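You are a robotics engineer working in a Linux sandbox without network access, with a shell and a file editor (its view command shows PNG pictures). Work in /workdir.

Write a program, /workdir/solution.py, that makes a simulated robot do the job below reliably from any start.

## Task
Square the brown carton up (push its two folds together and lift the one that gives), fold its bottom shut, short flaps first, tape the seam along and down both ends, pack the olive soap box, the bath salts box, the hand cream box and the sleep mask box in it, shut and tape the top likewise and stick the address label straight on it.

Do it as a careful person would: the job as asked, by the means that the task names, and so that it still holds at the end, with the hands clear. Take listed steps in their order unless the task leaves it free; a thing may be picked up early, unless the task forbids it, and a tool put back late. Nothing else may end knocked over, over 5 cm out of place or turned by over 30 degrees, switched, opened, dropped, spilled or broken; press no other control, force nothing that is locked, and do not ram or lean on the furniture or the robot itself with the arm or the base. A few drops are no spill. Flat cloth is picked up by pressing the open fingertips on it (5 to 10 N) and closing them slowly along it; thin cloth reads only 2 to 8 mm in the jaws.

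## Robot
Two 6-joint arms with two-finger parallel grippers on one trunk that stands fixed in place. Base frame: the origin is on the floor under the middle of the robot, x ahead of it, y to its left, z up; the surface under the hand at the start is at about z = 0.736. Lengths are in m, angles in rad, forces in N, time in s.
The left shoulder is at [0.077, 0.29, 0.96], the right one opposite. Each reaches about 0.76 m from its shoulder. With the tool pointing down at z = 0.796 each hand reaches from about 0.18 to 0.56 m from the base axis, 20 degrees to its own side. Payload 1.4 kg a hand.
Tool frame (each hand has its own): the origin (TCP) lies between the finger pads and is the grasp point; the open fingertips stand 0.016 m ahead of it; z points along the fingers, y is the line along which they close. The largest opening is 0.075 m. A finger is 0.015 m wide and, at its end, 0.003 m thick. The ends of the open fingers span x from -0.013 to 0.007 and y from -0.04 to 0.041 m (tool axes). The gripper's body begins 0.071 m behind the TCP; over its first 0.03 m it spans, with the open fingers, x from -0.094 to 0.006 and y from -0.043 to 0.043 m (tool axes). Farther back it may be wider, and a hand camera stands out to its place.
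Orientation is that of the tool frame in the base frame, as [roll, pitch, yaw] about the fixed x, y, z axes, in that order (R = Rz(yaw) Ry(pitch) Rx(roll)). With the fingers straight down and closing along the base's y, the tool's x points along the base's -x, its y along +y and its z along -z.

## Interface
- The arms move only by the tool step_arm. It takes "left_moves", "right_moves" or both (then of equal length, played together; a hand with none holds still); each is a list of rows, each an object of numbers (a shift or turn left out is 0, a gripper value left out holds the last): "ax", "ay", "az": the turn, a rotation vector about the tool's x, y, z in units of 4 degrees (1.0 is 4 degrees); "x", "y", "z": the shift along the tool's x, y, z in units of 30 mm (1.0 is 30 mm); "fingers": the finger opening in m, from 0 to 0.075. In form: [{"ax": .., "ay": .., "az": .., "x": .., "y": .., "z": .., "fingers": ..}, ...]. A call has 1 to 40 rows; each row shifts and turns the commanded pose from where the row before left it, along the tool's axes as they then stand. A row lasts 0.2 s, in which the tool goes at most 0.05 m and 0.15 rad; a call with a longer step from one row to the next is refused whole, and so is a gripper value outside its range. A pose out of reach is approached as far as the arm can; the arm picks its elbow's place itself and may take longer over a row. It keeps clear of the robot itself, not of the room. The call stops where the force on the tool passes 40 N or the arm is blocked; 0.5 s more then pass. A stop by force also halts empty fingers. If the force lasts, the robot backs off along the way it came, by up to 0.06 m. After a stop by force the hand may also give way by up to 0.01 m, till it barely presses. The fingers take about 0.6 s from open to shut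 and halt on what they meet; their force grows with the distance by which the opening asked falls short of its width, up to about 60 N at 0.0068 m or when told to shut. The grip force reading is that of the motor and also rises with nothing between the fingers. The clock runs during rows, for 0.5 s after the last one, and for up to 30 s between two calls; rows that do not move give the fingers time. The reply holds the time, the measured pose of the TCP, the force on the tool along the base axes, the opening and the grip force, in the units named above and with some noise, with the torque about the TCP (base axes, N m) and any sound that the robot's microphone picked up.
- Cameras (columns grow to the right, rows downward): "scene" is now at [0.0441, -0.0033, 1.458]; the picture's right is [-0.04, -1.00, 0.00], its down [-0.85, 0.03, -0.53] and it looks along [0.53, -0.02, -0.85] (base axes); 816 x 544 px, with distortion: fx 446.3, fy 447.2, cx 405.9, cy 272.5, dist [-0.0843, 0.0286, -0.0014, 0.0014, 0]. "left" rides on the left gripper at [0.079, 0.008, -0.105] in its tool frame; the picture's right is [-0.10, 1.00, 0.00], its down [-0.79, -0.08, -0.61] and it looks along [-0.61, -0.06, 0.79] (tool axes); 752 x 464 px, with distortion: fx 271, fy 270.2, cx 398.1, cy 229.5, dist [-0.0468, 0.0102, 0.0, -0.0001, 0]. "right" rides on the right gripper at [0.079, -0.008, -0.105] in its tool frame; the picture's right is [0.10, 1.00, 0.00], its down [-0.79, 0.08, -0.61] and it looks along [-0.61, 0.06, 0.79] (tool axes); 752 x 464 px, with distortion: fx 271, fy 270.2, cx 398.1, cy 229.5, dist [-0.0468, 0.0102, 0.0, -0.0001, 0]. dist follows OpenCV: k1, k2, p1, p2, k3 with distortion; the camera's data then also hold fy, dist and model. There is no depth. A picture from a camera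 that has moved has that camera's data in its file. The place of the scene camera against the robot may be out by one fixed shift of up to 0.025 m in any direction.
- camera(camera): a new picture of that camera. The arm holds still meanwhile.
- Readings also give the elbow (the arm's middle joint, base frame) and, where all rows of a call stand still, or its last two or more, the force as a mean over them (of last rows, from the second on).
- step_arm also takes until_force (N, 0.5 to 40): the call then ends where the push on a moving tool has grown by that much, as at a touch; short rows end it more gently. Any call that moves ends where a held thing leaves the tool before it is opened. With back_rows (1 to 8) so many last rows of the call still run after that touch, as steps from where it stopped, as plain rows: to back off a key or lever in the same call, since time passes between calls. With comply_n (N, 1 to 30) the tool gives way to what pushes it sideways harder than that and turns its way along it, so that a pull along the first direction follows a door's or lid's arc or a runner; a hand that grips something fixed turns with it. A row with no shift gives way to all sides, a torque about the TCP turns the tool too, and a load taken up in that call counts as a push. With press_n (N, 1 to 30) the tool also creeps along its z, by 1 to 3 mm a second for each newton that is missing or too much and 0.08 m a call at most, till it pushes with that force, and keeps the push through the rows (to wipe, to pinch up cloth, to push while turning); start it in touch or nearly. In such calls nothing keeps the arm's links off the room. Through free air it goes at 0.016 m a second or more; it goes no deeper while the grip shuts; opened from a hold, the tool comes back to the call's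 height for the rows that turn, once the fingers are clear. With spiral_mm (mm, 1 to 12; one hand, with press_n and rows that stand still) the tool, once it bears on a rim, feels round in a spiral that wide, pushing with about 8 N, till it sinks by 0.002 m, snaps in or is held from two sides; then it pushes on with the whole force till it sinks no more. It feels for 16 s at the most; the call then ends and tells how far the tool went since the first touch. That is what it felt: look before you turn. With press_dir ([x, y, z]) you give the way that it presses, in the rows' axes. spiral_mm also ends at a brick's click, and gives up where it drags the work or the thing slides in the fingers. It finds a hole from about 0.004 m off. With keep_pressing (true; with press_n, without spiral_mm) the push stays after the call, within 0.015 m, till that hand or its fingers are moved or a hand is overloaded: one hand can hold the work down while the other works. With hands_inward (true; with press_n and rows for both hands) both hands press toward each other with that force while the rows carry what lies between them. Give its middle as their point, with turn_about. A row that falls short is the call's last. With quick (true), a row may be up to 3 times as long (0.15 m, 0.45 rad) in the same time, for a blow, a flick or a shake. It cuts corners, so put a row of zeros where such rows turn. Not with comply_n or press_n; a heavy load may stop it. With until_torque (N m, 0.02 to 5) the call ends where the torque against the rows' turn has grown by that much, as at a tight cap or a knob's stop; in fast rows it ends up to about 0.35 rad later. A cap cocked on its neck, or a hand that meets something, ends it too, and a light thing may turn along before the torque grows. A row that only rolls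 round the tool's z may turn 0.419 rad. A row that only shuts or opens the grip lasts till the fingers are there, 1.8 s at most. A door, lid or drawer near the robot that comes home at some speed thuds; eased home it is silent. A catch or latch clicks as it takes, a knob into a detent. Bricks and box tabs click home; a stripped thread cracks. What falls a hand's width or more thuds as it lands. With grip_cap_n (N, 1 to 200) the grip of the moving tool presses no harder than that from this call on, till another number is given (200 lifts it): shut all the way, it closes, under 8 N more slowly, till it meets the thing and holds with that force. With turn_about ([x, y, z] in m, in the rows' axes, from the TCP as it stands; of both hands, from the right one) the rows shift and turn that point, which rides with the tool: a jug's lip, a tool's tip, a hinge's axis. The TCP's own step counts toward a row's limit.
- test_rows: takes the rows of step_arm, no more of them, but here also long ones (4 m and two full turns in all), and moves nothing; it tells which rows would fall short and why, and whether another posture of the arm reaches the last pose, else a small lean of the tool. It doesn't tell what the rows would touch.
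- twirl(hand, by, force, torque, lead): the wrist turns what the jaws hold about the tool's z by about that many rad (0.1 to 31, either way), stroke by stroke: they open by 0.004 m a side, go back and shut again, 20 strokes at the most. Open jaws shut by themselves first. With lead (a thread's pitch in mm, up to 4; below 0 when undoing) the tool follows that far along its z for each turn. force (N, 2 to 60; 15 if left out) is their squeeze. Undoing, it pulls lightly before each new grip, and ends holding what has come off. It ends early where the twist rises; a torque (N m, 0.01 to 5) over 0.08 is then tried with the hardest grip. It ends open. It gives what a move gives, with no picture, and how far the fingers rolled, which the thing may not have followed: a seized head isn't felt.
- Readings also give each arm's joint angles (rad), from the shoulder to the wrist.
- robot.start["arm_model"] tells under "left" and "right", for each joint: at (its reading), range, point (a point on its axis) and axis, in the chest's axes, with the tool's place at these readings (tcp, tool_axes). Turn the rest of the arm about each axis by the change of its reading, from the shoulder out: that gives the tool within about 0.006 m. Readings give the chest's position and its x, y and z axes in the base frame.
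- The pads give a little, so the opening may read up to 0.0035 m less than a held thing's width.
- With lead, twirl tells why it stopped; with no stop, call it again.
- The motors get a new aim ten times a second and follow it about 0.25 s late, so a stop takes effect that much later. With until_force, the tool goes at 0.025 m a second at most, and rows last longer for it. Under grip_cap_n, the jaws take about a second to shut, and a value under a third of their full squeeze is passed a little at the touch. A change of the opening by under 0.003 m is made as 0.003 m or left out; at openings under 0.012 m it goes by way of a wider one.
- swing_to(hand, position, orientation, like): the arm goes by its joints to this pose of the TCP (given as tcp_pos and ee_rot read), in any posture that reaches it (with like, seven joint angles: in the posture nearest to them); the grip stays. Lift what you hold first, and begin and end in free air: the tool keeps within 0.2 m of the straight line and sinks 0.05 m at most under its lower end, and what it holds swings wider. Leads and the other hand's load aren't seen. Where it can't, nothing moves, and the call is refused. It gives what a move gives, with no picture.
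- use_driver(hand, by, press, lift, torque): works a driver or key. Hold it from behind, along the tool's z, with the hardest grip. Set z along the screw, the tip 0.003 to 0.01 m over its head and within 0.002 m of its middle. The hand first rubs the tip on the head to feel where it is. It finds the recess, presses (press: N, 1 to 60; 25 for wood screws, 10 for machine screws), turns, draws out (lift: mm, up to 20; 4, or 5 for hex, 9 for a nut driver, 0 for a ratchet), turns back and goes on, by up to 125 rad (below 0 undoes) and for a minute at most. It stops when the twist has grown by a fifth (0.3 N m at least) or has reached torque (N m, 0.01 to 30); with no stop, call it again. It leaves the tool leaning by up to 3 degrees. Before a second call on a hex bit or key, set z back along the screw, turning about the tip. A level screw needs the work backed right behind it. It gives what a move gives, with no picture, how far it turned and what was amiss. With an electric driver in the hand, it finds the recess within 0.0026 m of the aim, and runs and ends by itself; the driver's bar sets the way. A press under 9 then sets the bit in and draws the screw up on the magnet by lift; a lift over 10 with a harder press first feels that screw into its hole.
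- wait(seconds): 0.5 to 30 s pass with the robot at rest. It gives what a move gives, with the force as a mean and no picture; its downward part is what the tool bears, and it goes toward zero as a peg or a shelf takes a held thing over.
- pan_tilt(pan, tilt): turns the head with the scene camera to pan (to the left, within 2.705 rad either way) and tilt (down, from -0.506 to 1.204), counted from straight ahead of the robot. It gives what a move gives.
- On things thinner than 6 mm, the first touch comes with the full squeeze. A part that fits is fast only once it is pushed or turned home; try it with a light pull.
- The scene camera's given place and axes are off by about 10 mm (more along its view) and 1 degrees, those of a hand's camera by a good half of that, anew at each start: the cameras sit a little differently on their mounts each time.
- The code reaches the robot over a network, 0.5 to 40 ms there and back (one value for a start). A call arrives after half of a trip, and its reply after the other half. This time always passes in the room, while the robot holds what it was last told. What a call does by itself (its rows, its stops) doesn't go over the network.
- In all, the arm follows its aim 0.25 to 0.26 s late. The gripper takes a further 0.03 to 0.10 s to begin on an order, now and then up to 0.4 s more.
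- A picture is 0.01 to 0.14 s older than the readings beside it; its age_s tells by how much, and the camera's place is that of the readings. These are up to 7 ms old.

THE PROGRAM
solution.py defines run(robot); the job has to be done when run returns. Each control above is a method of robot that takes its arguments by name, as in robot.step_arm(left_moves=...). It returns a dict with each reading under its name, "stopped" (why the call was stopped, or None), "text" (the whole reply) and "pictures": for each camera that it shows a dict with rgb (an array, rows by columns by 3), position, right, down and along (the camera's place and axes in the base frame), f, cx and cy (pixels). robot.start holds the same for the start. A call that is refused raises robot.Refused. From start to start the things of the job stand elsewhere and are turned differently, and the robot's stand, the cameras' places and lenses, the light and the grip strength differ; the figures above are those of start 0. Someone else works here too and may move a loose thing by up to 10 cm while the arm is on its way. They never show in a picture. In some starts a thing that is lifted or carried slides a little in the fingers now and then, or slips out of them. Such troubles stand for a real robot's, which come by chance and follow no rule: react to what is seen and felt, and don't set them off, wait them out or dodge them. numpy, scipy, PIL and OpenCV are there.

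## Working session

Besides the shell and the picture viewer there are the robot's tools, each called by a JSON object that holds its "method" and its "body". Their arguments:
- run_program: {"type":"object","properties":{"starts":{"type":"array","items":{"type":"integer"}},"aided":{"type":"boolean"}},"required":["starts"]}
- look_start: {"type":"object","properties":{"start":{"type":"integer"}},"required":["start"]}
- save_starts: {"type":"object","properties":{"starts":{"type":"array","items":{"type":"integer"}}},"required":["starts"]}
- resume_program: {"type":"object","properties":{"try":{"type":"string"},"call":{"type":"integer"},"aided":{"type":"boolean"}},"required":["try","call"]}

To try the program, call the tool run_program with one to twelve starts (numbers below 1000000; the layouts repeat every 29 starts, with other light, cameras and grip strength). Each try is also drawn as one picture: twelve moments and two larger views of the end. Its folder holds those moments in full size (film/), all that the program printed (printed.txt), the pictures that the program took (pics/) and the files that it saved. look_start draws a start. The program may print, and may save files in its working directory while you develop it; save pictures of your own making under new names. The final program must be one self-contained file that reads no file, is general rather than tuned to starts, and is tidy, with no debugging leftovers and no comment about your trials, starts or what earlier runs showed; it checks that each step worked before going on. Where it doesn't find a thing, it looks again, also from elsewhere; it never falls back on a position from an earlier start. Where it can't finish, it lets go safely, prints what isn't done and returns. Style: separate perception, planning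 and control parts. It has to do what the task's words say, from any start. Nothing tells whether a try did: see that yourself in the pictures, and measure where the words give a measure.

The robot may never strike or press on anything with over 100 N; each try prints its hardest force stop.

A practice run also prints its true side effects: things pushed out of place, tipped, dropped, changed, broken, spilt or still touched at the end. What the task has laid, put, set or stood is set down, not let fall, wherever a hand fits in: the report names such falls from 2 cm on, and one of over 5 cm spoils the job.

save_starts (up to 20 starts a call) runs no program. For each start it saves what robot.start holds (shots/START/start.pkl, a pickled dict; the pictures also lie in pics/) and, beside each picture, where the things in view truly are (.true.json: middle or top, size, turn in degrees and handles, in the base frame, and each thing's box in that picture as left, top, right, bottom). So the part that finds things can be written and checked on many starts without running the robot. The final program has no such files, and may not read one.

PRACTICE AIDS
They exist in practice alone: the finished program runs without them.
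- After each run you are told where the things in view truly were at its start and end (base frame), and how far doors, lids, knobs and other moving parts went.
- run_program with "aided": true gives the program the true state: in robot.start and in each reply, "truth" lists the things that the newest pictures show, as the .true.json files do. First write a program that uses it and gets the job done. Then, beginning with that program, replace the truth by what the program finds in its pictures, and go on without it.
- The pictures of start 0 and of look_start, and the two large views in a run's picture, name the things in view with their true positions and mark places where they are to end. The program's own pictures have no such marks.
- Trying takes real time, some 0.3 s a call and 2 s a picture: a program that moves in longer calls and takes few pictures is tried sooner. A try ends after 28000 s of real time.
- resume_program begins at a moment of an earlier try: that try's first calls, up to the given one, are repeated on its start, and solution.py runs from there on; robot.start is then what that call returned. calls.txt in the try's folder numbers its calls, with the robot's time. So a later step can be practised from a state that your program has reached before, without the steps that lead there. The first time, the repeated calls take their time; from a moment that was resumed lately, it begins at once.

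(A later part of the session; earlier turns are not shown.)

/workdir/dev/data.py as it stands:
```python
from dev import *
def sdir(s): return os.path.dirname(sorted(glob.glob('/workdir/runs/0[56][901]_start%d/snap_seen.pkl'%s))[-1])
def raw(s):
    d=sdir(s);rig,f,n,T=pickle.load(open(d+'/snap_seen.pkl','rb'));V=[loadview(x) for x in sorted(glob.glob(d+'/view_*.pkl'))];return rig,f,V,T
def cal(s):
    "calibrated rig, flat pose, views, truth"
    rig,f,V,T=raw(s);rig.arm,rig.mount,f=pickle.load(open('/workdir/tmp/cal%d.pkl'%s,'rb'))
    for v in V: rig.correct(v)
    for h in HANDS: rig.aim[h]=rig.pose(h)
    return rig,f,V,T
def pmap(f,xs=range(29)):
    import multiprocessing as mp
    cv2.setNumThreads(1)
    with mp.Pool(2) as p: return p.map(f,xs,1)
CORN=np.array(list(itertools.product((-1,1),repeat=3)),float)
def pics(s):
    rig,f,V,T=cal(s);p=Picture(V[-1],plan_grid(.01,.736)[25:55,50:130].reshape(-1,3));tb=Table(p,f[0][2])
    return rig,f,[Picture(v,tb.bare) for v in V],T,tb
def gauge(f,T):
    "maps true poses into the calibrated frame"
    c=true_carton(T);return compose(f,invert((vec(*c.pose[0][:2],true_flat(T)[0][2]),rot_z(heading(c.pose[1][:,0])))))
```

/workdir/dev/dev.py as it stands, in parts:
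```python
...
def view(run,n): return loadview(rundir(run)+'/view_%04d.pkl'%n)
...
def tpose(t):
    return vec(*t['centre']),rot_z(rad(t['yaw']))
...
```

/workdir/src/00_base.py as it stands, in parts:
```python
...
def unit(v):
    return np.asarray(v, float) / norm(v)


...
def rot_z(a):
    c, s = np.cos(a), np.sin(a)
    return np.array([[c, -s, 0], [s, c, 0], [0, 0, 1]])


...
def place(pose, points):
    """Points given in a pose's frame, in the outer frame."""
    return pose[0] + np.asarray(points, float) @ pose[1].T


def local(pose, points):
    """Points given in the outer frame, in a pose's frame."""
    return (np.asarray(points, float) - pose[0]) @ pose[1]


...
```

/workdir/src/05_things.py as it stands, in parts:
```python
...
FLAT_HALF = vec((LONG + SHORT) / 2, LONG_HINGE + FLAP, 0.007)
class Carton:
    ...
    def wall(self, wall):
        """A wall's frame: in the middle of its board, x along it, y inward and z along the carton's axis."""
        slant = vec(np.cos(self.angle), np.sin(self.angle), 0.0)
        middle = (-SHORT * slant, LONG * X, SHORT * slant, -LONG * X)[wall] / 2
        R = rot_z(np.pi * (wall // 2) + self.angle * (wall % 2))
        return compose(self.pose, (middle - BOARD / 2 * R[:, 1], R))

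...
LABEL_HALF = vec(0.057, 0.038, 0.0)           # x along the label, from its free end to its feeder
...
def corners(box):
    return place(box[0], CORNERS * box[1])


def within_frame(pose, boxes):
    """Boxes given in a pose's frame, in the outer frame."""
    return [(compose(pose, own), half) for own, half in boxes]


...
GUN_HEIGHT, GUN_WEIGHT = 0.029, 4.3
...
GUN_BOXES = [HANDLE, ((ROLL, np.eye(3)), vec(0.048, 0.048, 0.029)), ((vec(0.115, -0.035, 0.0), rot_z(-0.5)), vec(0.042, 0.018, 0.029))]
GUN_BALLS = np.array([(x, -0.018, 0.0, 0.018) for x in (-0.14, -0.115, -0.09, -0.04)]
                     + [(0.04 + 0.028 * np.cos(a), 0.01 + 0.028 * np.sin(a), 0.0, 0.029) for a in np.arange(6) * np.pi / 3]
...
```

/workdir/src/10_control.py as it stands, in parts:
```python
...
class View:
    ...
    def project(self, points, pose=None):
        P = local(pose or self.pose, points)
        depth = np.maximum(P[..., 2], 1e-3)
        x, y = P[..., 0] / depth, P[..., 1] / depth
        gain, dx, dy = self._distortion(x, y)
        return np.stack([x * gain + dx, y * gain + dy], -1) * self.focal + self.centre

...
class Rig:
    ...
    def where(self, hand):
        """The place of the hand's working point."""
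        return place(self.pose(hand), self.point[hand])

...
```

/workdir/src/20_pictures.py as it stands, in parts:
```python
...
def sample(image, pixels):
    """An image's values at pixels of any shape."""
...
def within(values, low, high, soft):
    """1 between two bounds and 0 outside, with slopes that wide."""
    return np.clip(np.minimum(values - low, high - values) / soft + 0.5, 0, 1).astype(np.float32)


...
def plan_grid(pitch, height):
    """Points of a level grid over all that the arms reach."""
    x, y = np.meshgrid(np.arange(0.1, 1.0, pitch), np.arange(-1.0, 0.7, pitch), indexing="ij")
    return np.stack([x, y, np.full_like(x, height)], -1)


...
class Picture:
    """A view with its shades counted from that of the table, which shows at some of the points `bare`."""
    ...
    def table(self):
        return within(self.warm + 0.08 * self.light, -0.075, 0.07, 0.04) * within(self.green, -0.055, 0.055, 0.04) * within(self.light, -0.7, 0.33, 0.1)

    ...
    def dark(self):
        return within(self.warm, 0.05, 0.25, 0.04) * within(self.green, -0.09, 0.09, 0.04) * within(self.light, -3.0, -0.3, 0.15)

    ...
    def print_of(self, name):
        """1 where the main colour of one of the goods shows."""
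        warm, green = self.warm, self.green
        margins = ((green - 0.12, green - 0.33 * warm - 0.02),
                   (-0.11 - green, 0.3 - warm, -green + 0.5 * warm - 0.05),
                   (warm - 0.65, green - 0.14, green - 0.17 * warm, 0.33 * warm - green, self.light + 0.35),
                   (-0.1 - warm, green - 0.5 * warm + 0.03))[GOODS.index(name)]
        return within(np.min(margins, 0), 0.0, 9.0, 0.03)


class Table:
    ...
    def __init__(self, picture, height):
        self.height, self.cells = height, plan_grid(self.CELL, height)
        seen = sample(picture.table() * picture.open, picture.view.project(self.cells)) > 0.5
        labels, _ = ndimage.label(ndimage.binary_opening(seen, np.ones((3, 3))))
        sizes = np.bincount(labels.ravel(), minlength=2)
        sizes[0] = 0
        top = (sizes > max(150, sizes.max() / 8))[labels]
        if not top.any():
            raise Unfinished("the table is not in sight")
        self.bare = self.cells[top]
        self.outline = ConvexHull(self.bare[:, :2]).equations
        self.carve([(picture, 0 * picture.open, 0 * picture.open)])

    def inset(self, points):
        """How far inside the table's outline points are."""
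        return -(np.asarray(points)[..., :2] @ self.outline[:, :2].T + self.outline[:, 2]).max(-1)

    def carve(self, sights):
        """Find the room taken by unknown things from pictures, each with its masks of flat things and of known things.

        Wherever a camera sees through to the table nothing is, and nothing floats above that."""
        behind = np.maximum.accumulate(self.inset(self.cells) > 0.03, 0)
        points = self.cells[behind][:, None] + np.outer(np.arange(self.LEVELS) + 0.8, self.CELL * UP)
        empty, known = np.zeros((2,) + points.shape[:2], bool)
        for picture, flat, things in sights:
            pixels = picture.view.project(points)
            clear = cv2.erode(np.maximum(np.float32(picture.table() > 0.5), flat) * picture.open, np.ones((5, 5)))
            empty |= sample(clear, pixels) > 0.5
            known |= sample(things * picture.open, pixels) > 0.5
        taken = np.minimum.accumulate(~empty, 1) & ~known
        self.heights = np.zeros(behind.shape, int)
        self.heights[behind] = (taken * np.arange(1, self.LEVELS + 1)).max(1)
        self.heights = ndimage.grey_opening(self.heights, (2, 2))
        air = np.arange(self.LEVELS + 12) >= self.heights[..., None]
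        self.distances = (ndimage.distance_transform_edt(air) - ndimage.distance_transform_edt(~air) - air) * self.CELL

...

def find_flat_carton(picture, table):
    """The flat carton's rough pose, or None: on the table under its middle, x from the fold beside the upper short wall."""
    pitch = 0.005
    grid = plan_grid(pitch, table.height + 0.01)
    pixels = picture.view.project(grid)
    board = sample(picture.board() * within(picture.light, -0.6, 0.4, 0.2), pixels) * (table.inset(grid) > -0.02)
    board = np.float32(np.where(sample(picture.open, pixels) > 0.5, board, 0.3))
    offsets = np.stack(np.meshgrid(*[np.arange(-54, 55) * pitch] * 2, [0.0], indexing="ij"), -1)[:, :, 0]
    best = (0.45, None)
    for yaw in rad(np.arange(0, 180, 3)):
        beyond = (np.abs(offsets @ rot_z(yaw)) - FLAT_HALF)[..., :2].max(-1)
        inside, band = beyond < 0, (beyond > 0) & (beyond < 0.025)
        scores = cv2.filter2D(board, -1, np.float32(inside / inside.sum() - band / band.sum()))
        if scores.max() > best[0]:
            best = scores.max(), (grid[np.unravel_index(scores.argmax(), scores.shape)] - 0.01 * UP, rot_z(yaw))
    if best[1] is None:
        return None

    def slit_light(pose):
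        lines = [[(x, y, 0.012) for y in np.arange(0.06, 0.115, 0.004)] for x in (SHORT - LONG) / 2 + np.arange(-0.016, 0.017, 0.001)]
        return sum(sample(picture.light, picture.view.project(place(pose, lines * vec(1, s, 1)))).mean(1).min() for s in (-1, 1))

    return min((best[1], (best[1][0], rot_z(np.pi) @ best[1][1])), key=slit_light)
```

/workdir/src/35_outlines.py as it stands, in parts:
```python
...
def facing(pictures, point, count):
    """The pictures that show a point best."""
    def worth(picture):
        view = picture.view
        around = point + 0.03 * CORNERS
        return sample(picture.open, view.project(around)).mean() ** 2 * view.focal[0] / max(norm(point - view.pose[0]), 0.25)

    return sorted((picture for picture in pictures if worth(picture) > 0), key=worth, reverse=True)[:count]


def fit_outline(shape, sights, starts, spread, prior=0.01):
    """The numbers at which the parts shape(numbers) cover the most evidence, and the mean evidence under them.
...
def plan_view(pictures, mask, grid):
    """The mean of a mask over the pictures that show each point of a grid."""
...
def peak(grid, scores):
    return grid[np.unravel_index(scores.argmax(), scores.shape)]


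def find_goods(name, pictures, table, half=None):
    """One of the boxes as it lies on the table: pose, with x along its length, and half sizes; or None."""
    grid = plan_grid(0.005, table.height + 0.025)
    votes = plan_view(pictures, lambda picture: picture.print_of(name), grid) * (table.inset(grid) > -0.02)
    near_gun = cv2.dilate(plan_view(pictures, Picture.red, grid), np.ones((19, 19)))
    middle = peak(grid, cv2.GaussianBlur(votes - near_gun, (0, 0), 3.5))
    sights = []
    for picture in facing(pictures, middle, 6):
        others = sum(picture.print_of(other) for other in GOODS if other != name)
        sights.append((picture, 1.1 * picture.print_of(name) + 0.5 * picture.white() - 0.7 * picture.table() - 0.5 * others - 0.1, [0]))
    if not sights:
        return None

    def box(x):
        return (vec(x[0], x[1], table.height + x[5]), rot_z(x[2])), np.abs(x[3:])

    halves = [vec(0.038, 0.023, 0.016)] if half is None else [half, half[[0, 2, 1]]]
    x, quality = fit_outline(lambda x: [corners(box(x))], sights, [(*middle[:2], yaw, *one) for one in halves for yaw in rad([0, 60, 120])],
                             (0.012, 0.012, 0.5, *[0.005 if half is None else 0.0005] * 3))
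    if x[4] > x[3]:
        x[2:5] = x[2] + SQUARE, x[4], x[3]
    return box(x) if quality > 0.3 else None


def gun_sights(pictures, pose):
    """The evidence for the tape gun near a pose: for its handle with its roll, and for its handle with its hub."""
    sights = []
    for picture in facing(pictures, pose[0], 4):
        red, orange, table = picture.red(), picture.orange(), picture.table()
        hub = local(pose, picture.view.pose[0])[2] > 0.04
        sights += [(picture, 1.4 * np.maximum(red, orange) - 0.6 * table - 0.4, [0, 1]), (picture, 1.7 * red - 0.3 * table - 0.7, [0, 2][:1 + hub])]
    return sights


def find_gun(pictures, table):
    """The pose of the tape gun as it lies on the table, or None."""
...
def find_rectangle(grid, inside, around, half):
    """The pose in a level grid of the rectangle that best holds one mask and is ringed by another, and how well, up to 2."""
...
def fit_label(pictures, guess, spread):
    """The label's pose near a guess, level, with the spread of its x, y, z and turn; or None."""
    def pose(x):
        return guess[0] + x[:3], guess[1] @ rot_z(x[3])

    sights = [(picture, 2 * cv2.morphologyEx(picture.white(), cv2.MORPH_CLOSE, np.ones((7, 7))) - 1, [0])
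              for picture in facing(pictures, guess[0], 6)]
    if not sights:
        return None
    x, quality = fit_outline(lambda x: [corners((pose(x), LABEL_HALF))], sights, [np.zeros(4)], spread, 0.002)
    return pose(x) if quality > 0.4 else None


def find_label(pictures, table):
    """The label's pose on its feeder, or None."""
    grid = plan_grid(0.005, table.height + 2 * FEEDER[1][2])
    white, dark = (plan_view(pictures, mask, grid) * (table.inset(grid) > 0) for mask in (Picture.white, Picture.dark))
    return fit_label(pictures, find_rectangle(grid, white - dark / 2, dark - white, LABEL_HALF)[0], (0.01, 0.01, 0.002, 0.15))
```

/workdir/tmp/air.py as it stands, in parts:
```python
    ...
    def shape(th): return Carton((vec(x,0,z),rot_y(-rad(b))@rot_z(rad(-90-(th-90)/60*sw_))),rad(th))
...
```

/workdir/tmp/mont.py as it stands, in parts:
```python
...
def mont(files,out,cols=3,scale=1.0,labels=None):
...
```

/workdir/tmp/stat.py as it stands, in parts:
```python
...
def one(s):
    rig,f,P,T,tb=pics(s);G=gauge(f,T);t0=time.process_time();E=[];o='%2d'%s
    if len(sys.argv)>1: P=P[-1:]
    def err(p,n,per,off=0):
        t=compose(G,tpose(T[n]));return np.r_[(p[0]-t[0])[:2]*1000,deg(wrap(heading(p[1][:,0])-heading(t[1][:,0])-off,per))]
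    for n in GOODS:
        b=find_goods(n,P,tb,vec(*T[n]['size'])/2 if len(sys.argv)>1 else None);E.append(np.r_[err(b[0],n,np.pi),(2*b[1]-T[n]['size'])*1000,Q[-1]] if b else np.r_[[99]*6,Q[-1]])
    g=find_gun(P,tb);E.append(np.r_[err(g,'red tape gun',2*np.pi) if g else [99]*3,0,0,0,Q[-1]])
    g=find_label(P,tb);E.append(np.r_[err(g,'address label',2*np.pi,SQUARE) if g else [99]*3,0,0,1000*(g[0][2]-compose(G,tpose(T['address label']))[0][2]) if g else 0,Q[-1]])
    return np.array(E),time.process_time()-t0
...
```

View /workdir/tmp/m0.png

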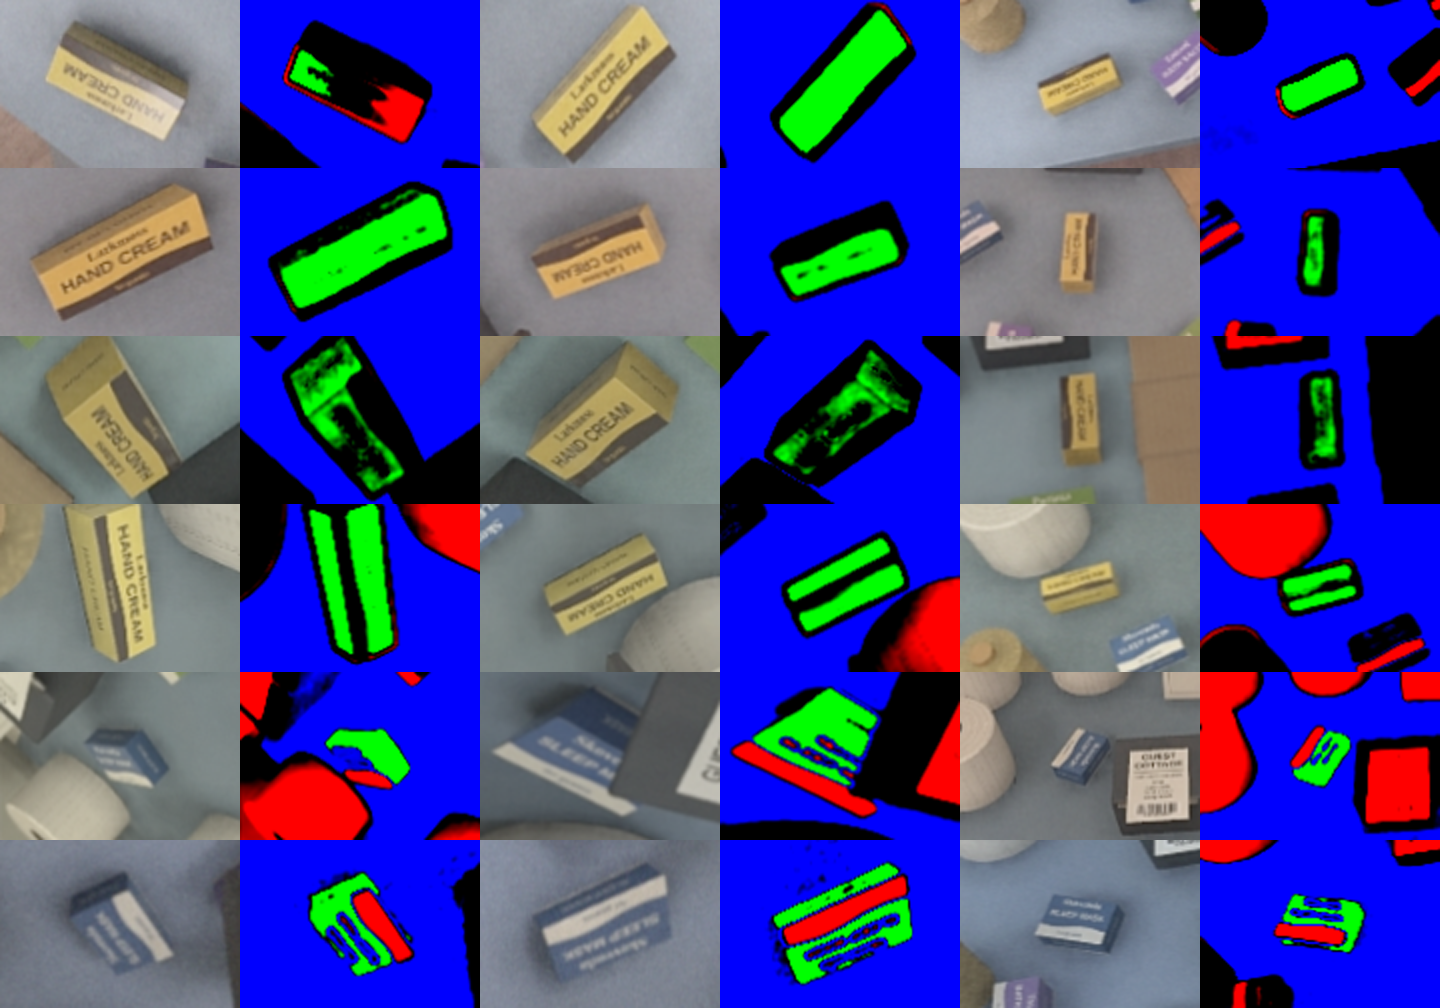

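```bash
cd /workdir && python3 - <<'E'
s=open('src/20_pictures.py').read()
s=s.replace("(warm - 0.65, green - 0.14, green - 0.17 * warm, 0.33 * warm - green, self.light + 0.35),","(warm - 0.6, 0.3 * (green + 0.1 * self.light - 0.13), 0.33 * warm - green),")
a=s.index('    def carve(self');b=s.index('        self.heights = ndimage.grey_opening')
s=s[:a]+'''    def carve(self, pictures, flat=None, known=()):
        """Find the room taken by things other than the flat carton and the known boxes.

        Wherever a camera sees through to the table nothing is, and nothing floats above that."""
        behind = np.maximum.accumulate(self.inset(self.cells) > 0.03, 0)
        for pose, half in known:
            behind &= (np.abs(local(pose, self.cells)) - half)[..., :2].max(-1) > 0.015
        points = self.cells[behind][:, None] + np.outer(np.arange(self.LEVELS) + 0.8, self.CELL * UP)
        votes = 0
        for picture in pictures:
            clear = np.float32(picture.table() > 0.5)
            if flat:
                outline = np.clip(picture.view.project(corners((flat, FLAT_HALF + 0.008))), -2000, 2000)
                clear += cv2.fillConvexPoly(0 * clear, cv2.convexHull(np.int32(outline)), 1) * cv2.dilate(picture.board(), np.ones((7, 7)))
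            votes += sample(cv2.erode(clear * picture.open, np.ones((5, 5))), picture.view.project(points)) > 0.5
        self.heights = np.zeros(behind.shape, int)
        self.heights[behind] = np.minimum.accumulate(votes < min(2, len(pictures)), 1).sum(1)
'''+s[b:]
s=s.replace("self.carve([(picture, 0 * picture.open, 0 * picture.open)])","self.carve([picture])")
a=s.index('def find_flat_carton');s=s[:a].rstrip()+'\n'
open('src/20_pictures.py','w').write(s)
s=open('src/35_outlines.py').read()
a=s.index('def find_goods');b=s.index('def gun_sights')
s=s[:a]+'''def find_goods(name, pictures, table, known=None):
    """One of the boxes as it lies on the table: pose, with x along its length, and half sizes; or None.

    A box that is `known` has kept its size and the face that it lies on."""
    grid = plan_grid(0.005, table.height + 0.025)
    votes = plan_view(pictures, lambda picture: picture.print_of(name), grid) * (table.inset(grid) > -0.02)
    votes = cv2.GaussianBlur(votes, (0, 0), 3) - cv2.GaussianBlur(votes, (0, 0), 12)
    votes -= cv2.dilate(plan_view(pictures, Picture.red, grid), np.ones((19, 19)))
    middle = peak(grid, votes if known is None else votes / (1 + (norm(grid - known[0][0], axis=-1) / 0.2) ** 2))
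    sights = []
    for picture in facing(pictures, middle, 6):
        foreign = [picture.print_of(other) for other in GOODS if other != name] + [picture.dark()] + [picture.board()] * (name != GOODS[2])
        table_top = cv2.morphologyEx(picture.table(), cv2.MORPH_OPEN, np.ones((5, 5)))
        sights.append((picture, np.maximum(0.4 - 0.6 * np.max(foreign, 0) - 1.2 * table_top, 2 * picture.print_of(name) - 1), [0]))
    if not sights:
        return None

    def box(x):
        return (vec(x[0], x[1], table.height + x[5]), rot_z(x[2])), np.abs(x[3:]) if known is None else known[1]

    half = vec(0.038, 0.022, 0.016) if known is None else known[1]
    x, quality = fit_outline(lambda x: [corners(box(x))], sights, [(*middle[:2], yaw, *half) for yaw in rad([0, 60, 120])],
                             (0.012, 0.012, 0.5, *[0.004 if known is None else 0.0] * 3))
    if x[4] > x[3]:
        x[2:5] = x[2] + SQUARE, x[4], x[3]
    return box(x) if quality > 0.42 else None


'''+s[b:]
s=s.replace("np.ones((7, 7))) - 1, [0])","np.ones((11, 11))) - 1, [0])")
s+='''

def find_flat_carton(picture, table):
    """The flat carton's rough pose, or None: on the table under its middle, x from the fold beside the upper short wall."""
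    grid = plan_grid(0.005, table.height + 0.01)
    pixels = picture.view.project(grid)
    board = sample(picture.board() * within(picture.light, -0.6, 0.4, 0.2), pixels) * (table.inset(grid) > -0.02)
    board = np.where(sample(picture.open, pixels) > 0.5, board, 0.3)
    (middle, R), score = find_rectangle(grid, board, -board, FLAT_HALF)

    def slit_light(pose):
        lines = [[(x, y, 0.012) for y in np.arange(0.06, 0.115, 0.004)] for x in (SHORT - LONG) / 2 + np.arange(-0.016, 0.017, 0.001)]
        return sum(sample(picture.light, picture.view.project(place(pose, lines * vec(1, s, 1)))).mean(1).min() for s in (-1, 1))

    return min(((middle - 0.01 * UP, rot_z(half) @ R) for half in (0, np.pi)), key=slit_light) if score > 0.45 else None
'''
open('src/35_outlines.py','w').write(s)
s=open('tmp/stat.py').read()
s=s.replace("vec(*T[n]['size'])/2 if","(tpose(T[n]),vec(*T[n]['size'])/2) if");open('tmp/stat.py','w').write(s)
E
python3 tmp/stat.py;python3 tmp/stat.py 1
cat > tmp/hm.py <<'E'
import sys,time; sys.path.insert(0,'/workdir/dev')
from data import *
def one(s):
    rig,f,P,T,tb=pics(s);B={n:find_goods(n,P,tb) for n in GOODS};g=find_gun(P,tb);l=find_label(P,tb)
    K=list(B.values())+within_frame(g,GUN_BOXES)+within_frame(l,[FEEDER])+[(l,LABEL_HALF)];tb.carve(P,f,K)
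    pickle.dump((rig,f,B,g,l,tb,{p.view.name:p.base for p in P}),open('/workdir/tmp/world%d.pkl'%s,'wb'))
    h=tb.heights;im=cv2.applyColorMap(np.uint8(np.clip(h*12,0,255)),cv2.COLORMAP_JET);im[h==0]=200;im[(h==0)&(tb.inset(tb.cells)>0)]=255
    z=2.2;im=cv2.resize(im,None,fx=z,fy=z,interpolation=cv2.INTER_NEAREST);px=lambda p:np.int32(((p-tb.cells[0,0])[:,1::-1]*100+.5)*z)
    for b in K+[(f,FLAT_HALF)]: cv2.polylines(im,[cv2.convexHull(px(corners(b)))],True,(0,0,0))
    cv2.drawMarker(im,tuple(px(np.array([[.42,-.16,0]]))[0]),(0,0,255),0,9)
    return im[::-1,::-1][10:-10,35:-25].copy()
mont(pmap(one),'/workdir/tmp/m0.png',5,1,list(range(29)))
E
python3 tmp/hm.py
```

```text
cpu 3.9860172341379316
0 med [ 0.24  0.84 -0.06 -0.95 -1.21  2.19  0.74] maxabs [2.16 2.82 2.55 3.76 5.9  6.37] minq 0.59 bad []
1 med [ 0.42  0.71  0.22 -0.82 -1.68  1.92  0.73] maxabs [3.18 3.4  2.89 4.58 5.13 5.53] minq 0.55 bad []
2 med [-0.27  0.64  0.04  0.22 -0.95  1.36  0.65] maxabs [2.09 3.96 2.62 2.77 4.54 5.52] minq 0.44 bad []
3 med [ 0.77  0.8   0.12  0.65 -1.41  0.59  0.66] maxabs [99. 99. 99. 99. 99. 99.] minq 0.38 bad [28]
4 med [ 0.59 -0.66 -0.2   0.    0.    0.    0.83] maxabs [4.54 4.23 0.87 0.   0.   0.  ] minq 0.73 bad []
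5 med [-1.31  0.38 -0.04  0.    0.    1.46  0.91] maxabs [24.55  7.87  1.5   0.    0.   11.28] minq 0.79 bad [5]
cpu 1.0056104274482758
0 med [ 1.36 -0.18  0.29  0.    0.    0.    0.74] maxabs [3.03 2.95 4.5  0.   0.   0.  ] minq 0.55 bad []
1 med [ 1.25 -0.3   0.37  0.    0.    0.    0.74] maxabs [2.82 3.06 3.11 0.   0.   0.  ] minq 0.66 bad []
2 med [-0.62 -0.17  0.13  0.    0.    0.    0.64] maxabs [99. 99. 99. 99. 99. 99.] minq 0.41 bad [12]
3 med [ 1.04 -0.72 -0.08  0.    0.    0.    0.69] maxabs [2.59 2.79 3.   0.   0.   0.  ] minq 0.50 bad []
4 med [ 0.84 -0.38 -0.89  0.    0.    0.    0.81] maxabs [3.41 1.59 1.87 0.   0.   0.  ] minq 0.69 bad []
5 med [ 1.52 -0.2  -0.1   0.    0.   -2.3   0.94] maxabs [6.   2.48 1.52 0.   0.   6.87] minq 0.90 bad []multiprocessing.pool.RemoteTraceback: 
"""
Traceback (most recent call last):
  File "/workdir/tmp/hm.py", line 5, in one
    K=list(B.values())+within_frame(g,GUN_BOXES)+within_frame(l,[FEEDER])+[(l,LABEL_HALF)];tb.carve(P,f,K)
                                                                                           ~~~~~~~~^^^^^^^
  File "/workdir/src/20_pictures.py", line 141, in carve
    for pose, half in known:
        ^^^^^^^^^^
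TypeError: cannot unpack non-iterable NoneType object
"""

The above exception was the direct cause of the following exception:

Traceback (most recent call last):
  File "/workdir/tmp/hm.py", line 12, in <module>
    mont(pmap(one),'/workdir/tmp/m0.png',5,1,list(range(29)))
         ~~~~^^^^^
  File "/workdir/dev/data.py", line 14, in pmap
    with mp.Pool(2) as p: return p.map(f,xs,1)
                                 ~~~~~^^^^^^^^
TypeError: cannot unpack non-iterable NoneType object
```

View /workdir/tmp/m0.png

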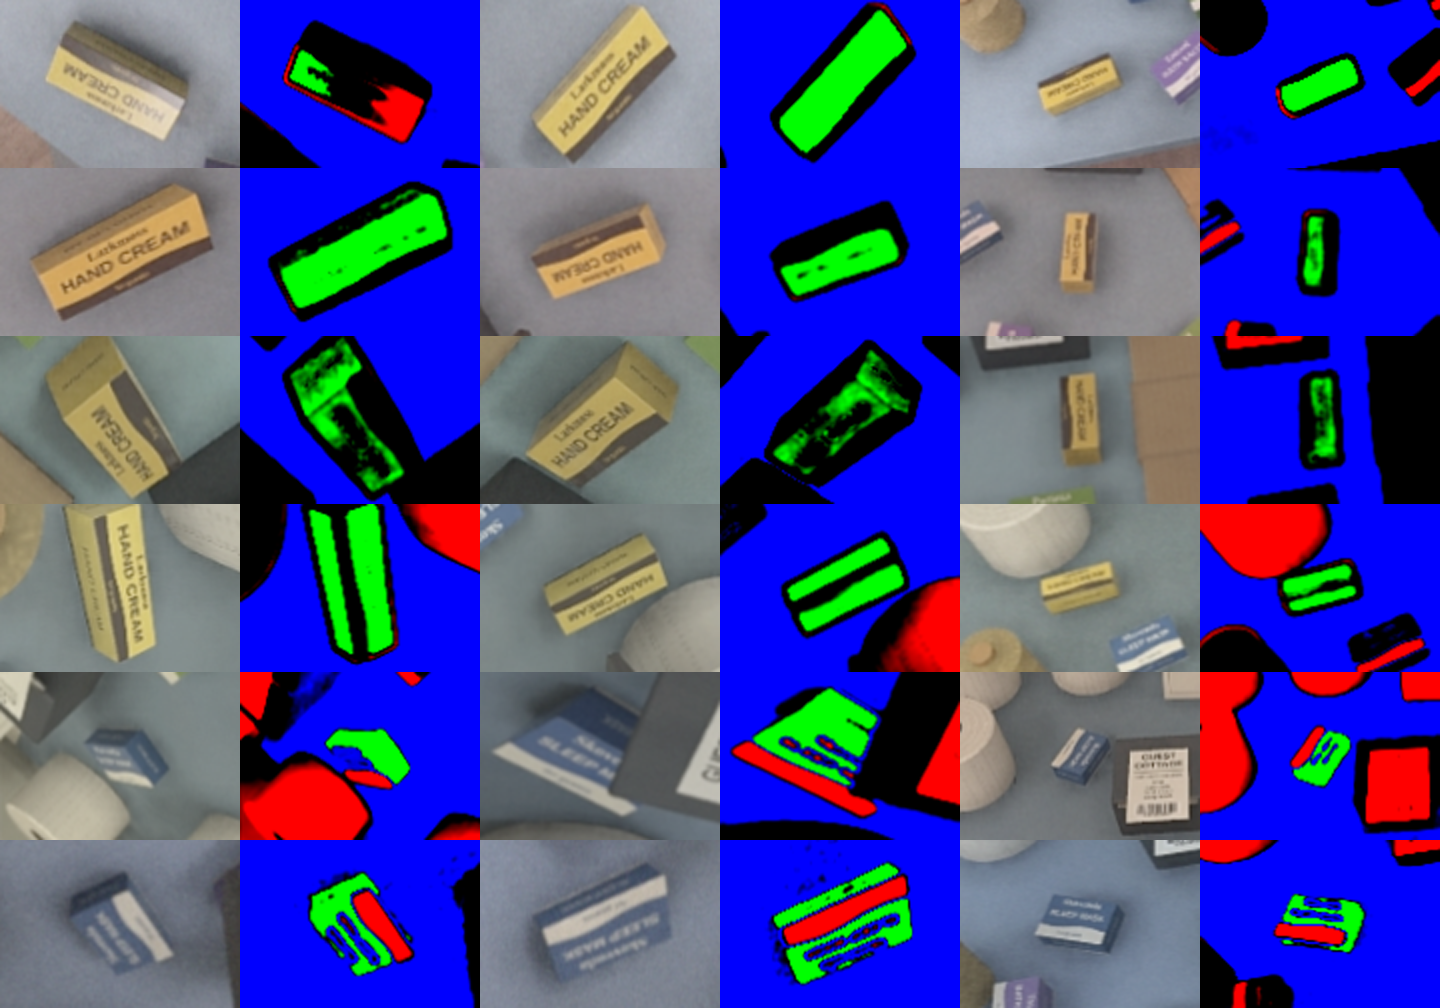

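```bash
cd /workdir && python3 - <<'E'
s=open('src/35_outlines.py').read()
s=s.replace('''        view = picture.view
        around = point + 0.03 * CORNERS
        return sample(picture.open, view.project(around)).mean() ** 2 * view.focal[0] / max(norm(point - view.pose[0]), 0.25)
''','''        view, away = picture.view, picture.view.pose[0] - point
        shown = sample(picture.open, view.project(point + 0.03 * CORNERS)).mean()
        return (shown * max(unit(away)[2], 0.2)) ** 2 * view.focal[0] / max(norm(away), 0.3)
''').replace('"""The pictures that show a point best."""','"""The pictures that show a point best: unhidden, from near and from above."""')
s=s.replace("return box(x) if quality > 0.42 else None","return box(x) if quality > 0.3 else None").replace('''    if not sights:
        return None

    def box(x)''','''    if not sights or votes.max() < 0.08:
        return None

    def box(x)''').replace("(0.01, 0.01, 0.002, 0.15)","(0.01, 0.01, 0.0005, 0.15)").replace("facing(pictures, guess[0], 6)","facing(pictures, guess[0], 4)")
open('src/35_outlines.py','w').write(s)
E
python3 tmp/stat.py;python3 tmp/stat.py 1;python3 tmp/hm.py
```

```text
cpu 4.5460641924482745
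0 med [ 0.47  0.61  0.09 -0.8  -0.22  2.06  0.73] maxabs [2.74 2.99 2.61 3.76 5.53 6.85] minq 0.56 bad []
1 med [ 0.68  0.74  0.12 -0.66 -1.5   1.96  0.73] maxabs [3.72 3.4  2.89 4.53 4.74 5.58] minq 0.63 bad []
2 med [-0.16  0.78  0.23  0.17 -0.52  0.72  0.67] maxabs [3.13 3.76 2.06 3.03 3.96 5.52] minq 0.45 bad []
3 med [ 0.33  0.19 -0.1   0.82 -1.12  0.65  0.66] maxabs [3.24 3.19 2.67 3.02 7.42 4.62] minq 0.52 bad []
4 med [-0.44 -0.89 -0.35  0.    0.    0.    0.83] maxabs [4.18 2.84 1.17 0.   0.   0.  ] minq 0.75 bad []
5 med [ 0.1  -0.05 -0.2   0.    0.   -0.24  0.94] maxabs [2.59 2.09 1.6  0.   0.   1.91] minq 0.85 bad []
cpu 1.0827102295172413
0 med [ 1.36 -0.18  0.29  0.    0.    0.    0.74] maxabs [3.03 2.95 4.5  0.   0.   0.  ] minq 0.55 bad []
1 med [ 1.25 -0.3   0.37  0.    0.    0.    0.74] maxabs [2.82 3.06 3.11 0.   0.   0.  ] minq 0.66 bad []
2 med [-0.77 -0.18  0.09  0.    0.    0.    0.64] maxabs [3.26 2.63 4.58 0.   0.   0.  ] minq 0.41 bad []
3 med [ 1.04 -0.72 -0.08  0.    0.    0.    0.69] maxabs [2.59 2.79 3.   0.   0.   0.  ] minq 0.50 bad []
4 med [ 0.84 -0.38 -0.89  0.    0.    0.    0.81] maxabs [3.41 1.59 1.87 0.   0.   0.  ] minq 0.69 bad []
5 med [ 0.13 -0.28 -0.03  0.    0.   -0.7   0.94] maxabs [2.92 1.96 0.87 0.   0.   2.  ] minq 0.88 bad []
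```

View /workdir/tmp/m0.png

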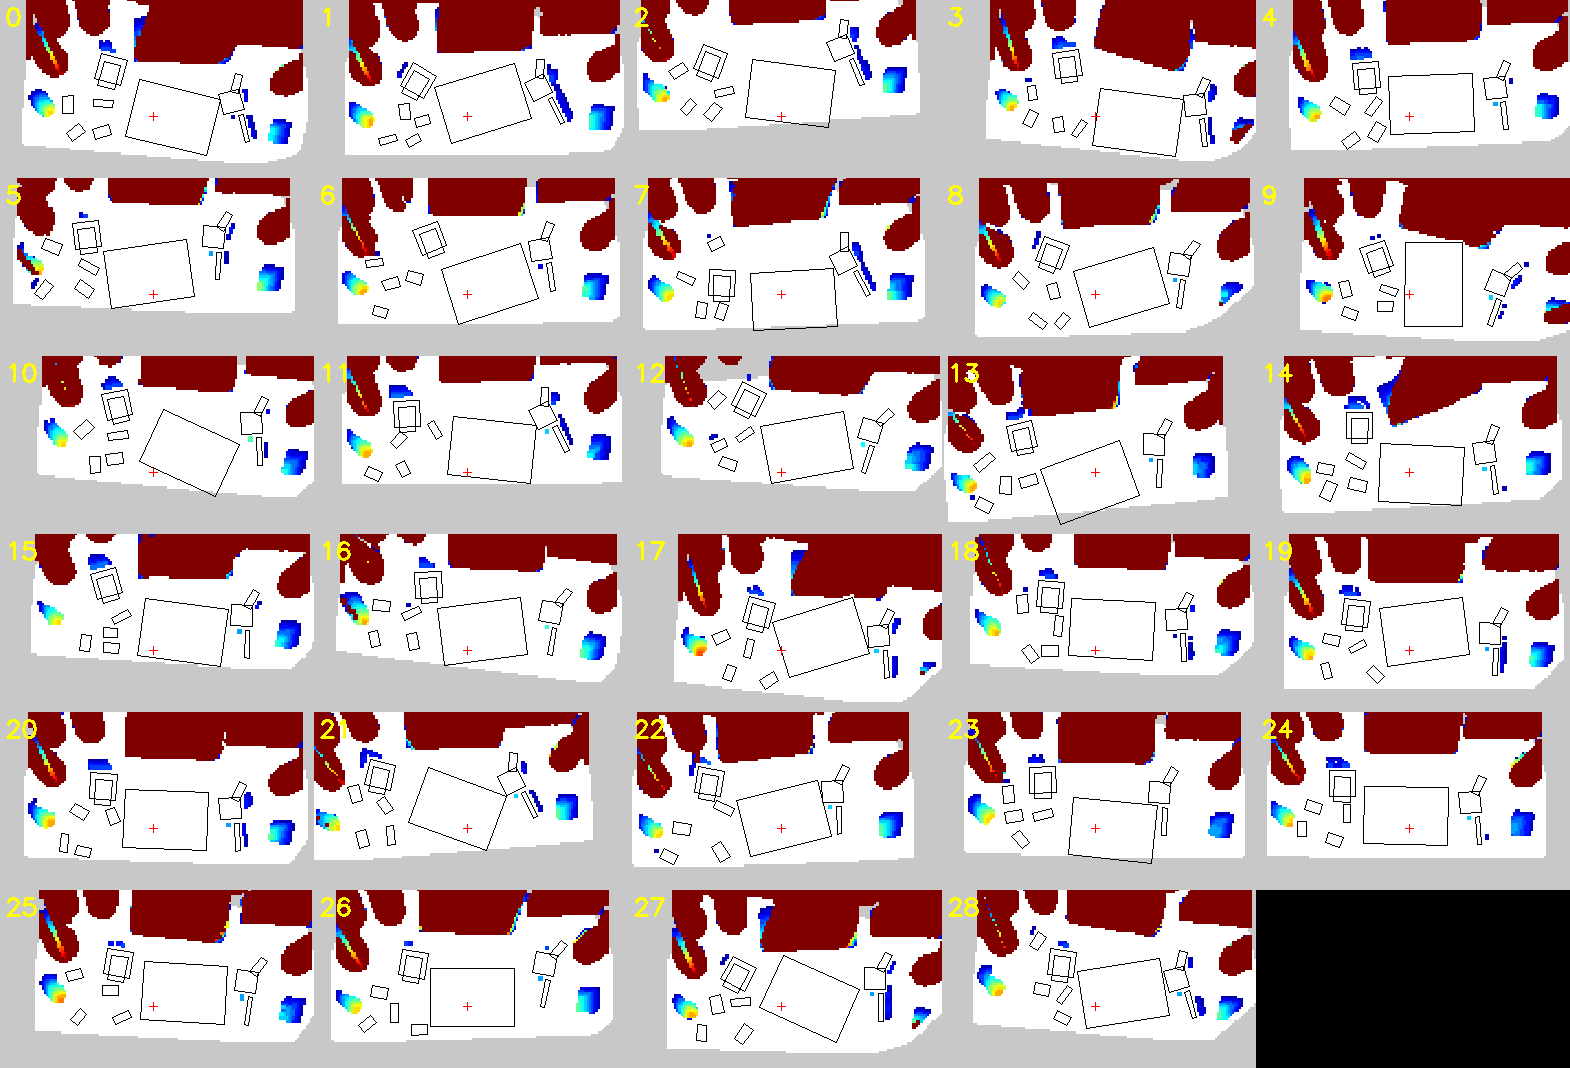

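```bash
cd /workdir && python3 - <<'E'
s=open('src/20_pictures.py').read()
a=s.index('    def carve(self');b=s.index('        self.heights = ndimage.grey_opening')
s=s[:a]+'''    def carve(self, pictures, known=()):
        """Find the room taken by things other than the known boxes.

        Wherever a camera sees through to the table or to a low known thing nothing is, and nothing floats above that."""
        behind = np.maximum.accumulate(self.inset(self.cells) > 0.03, 0)
        for pose, half in known:
            behind &= (np.abs(local(pose, self.cells)) - half)[..., :2].max(-1) > 0.015
        points = self.cells[behind][:, None] + np.outer(np.arange(self.LEVELS) + 0.8, self.CELL * UP)
        empty = np.zeros(points.shape[:2], bool)
        for picture in pictures:
            clear, low = np.float32(picture.table() > 0.5), 0 * picture.open
            for pose, half in known:
                if half[2] < 0.025 and local(picture.view.pose, corners((pose, half)))[:, 2].min() > 0.03:
                    cv2.fillConvexPoly(low, cv2.convexHull(np.int32(picture.view.project(corners((pose, half + 0.006))))), 1)
            empty |= sample(cv2.erode((clear + low) * picture.open, np.ones((5, 5))), picture.view.project(points)) > 0.5
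        self.heights = np.zeros(behind.shape, int)
        self.heights[behind] = np.minimum.accumulate(~empty, 1).sum(1)
'''+s[b:]
s=s.replace('''            empty |= sample(cv2.erode((clear + low) * picture.open, np.ones((5, 5))), picture.view.project(points)) > 0.5
''','''            pixels = picture.view.project(points)
            empty |= sample(cv2.erode(clear * picture.open, np.ones((5, 5))), pixels) > 0.5
            empty[:, 7:] |= sample(cv2.erode((clear + low) * picture.open, np.ones((5, 5))), pixels[:, 7:]) > 0.5
''')
open('src/20_pictures.py','w').write(s)
s=open('src/05_things.py').read()
s=s.replace("GUN_BALLS =","GUN_ROOM = (vec(0.0, -0.02, 0.0), np.eye(3)), vec(0.16, 0.085, GUN_HEIGHT)\nGUN_BALLS =");open('src/05_things.py','w').write(s)
s=open('tmp/hm.py').read()
s=s.replace("tb.carve(P,f,K)","tb.carve(P,K[:-1]+[(f,FLAT_HALF),(l,LABEL_HALF+.03*UP)]+within_frame(g,[GUN_ROOM]));near=lambda n,r:tb.heights[norm((tb.cells-T[n]['centre'])[...,:2],axis=-1)<r];print(s,near('twine spool',.015).min(),near('twine spool',.06).max(),near('note pad',.06).max(),near('red tape gun',.13).max(),end=' | ',flush=True)");open('tmp/hm.py','w').write(s)
E
python3 tmp/hm.py
```

```text
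1 10 13 7 0 | 0 10 13 7 0 | 2 10 12 6 0 | 3 11 15 30 0 | 4 9 10 5 0 | 5 7 30 6 0 | 6 11 14 7 0 | 7 10 13 7 0 | 9 11 15 7 0 | 8 10 12 5 0 | 11 11 13 5 0 | 10 10 13 6 0 | 12 11 14 6 0 | 13 11 15 5 0 | 14 11 13 7 0 | 15 11 12 5 0 | 16 9 30 10 0 | 17 12 16 5 0 | 19 11 12 9 0 | 18 11 13 6 0 | 20 11 14 7 0 | 21 11 30 9 0 | 23 9 12 6 0 | 22 10 11 9 0 | 24 9 13 6 0 | 25 11 15 5 0 | 27 11 13 6 0 | 26 10 12 10 0 | 28 11 15 6 0 | 
```

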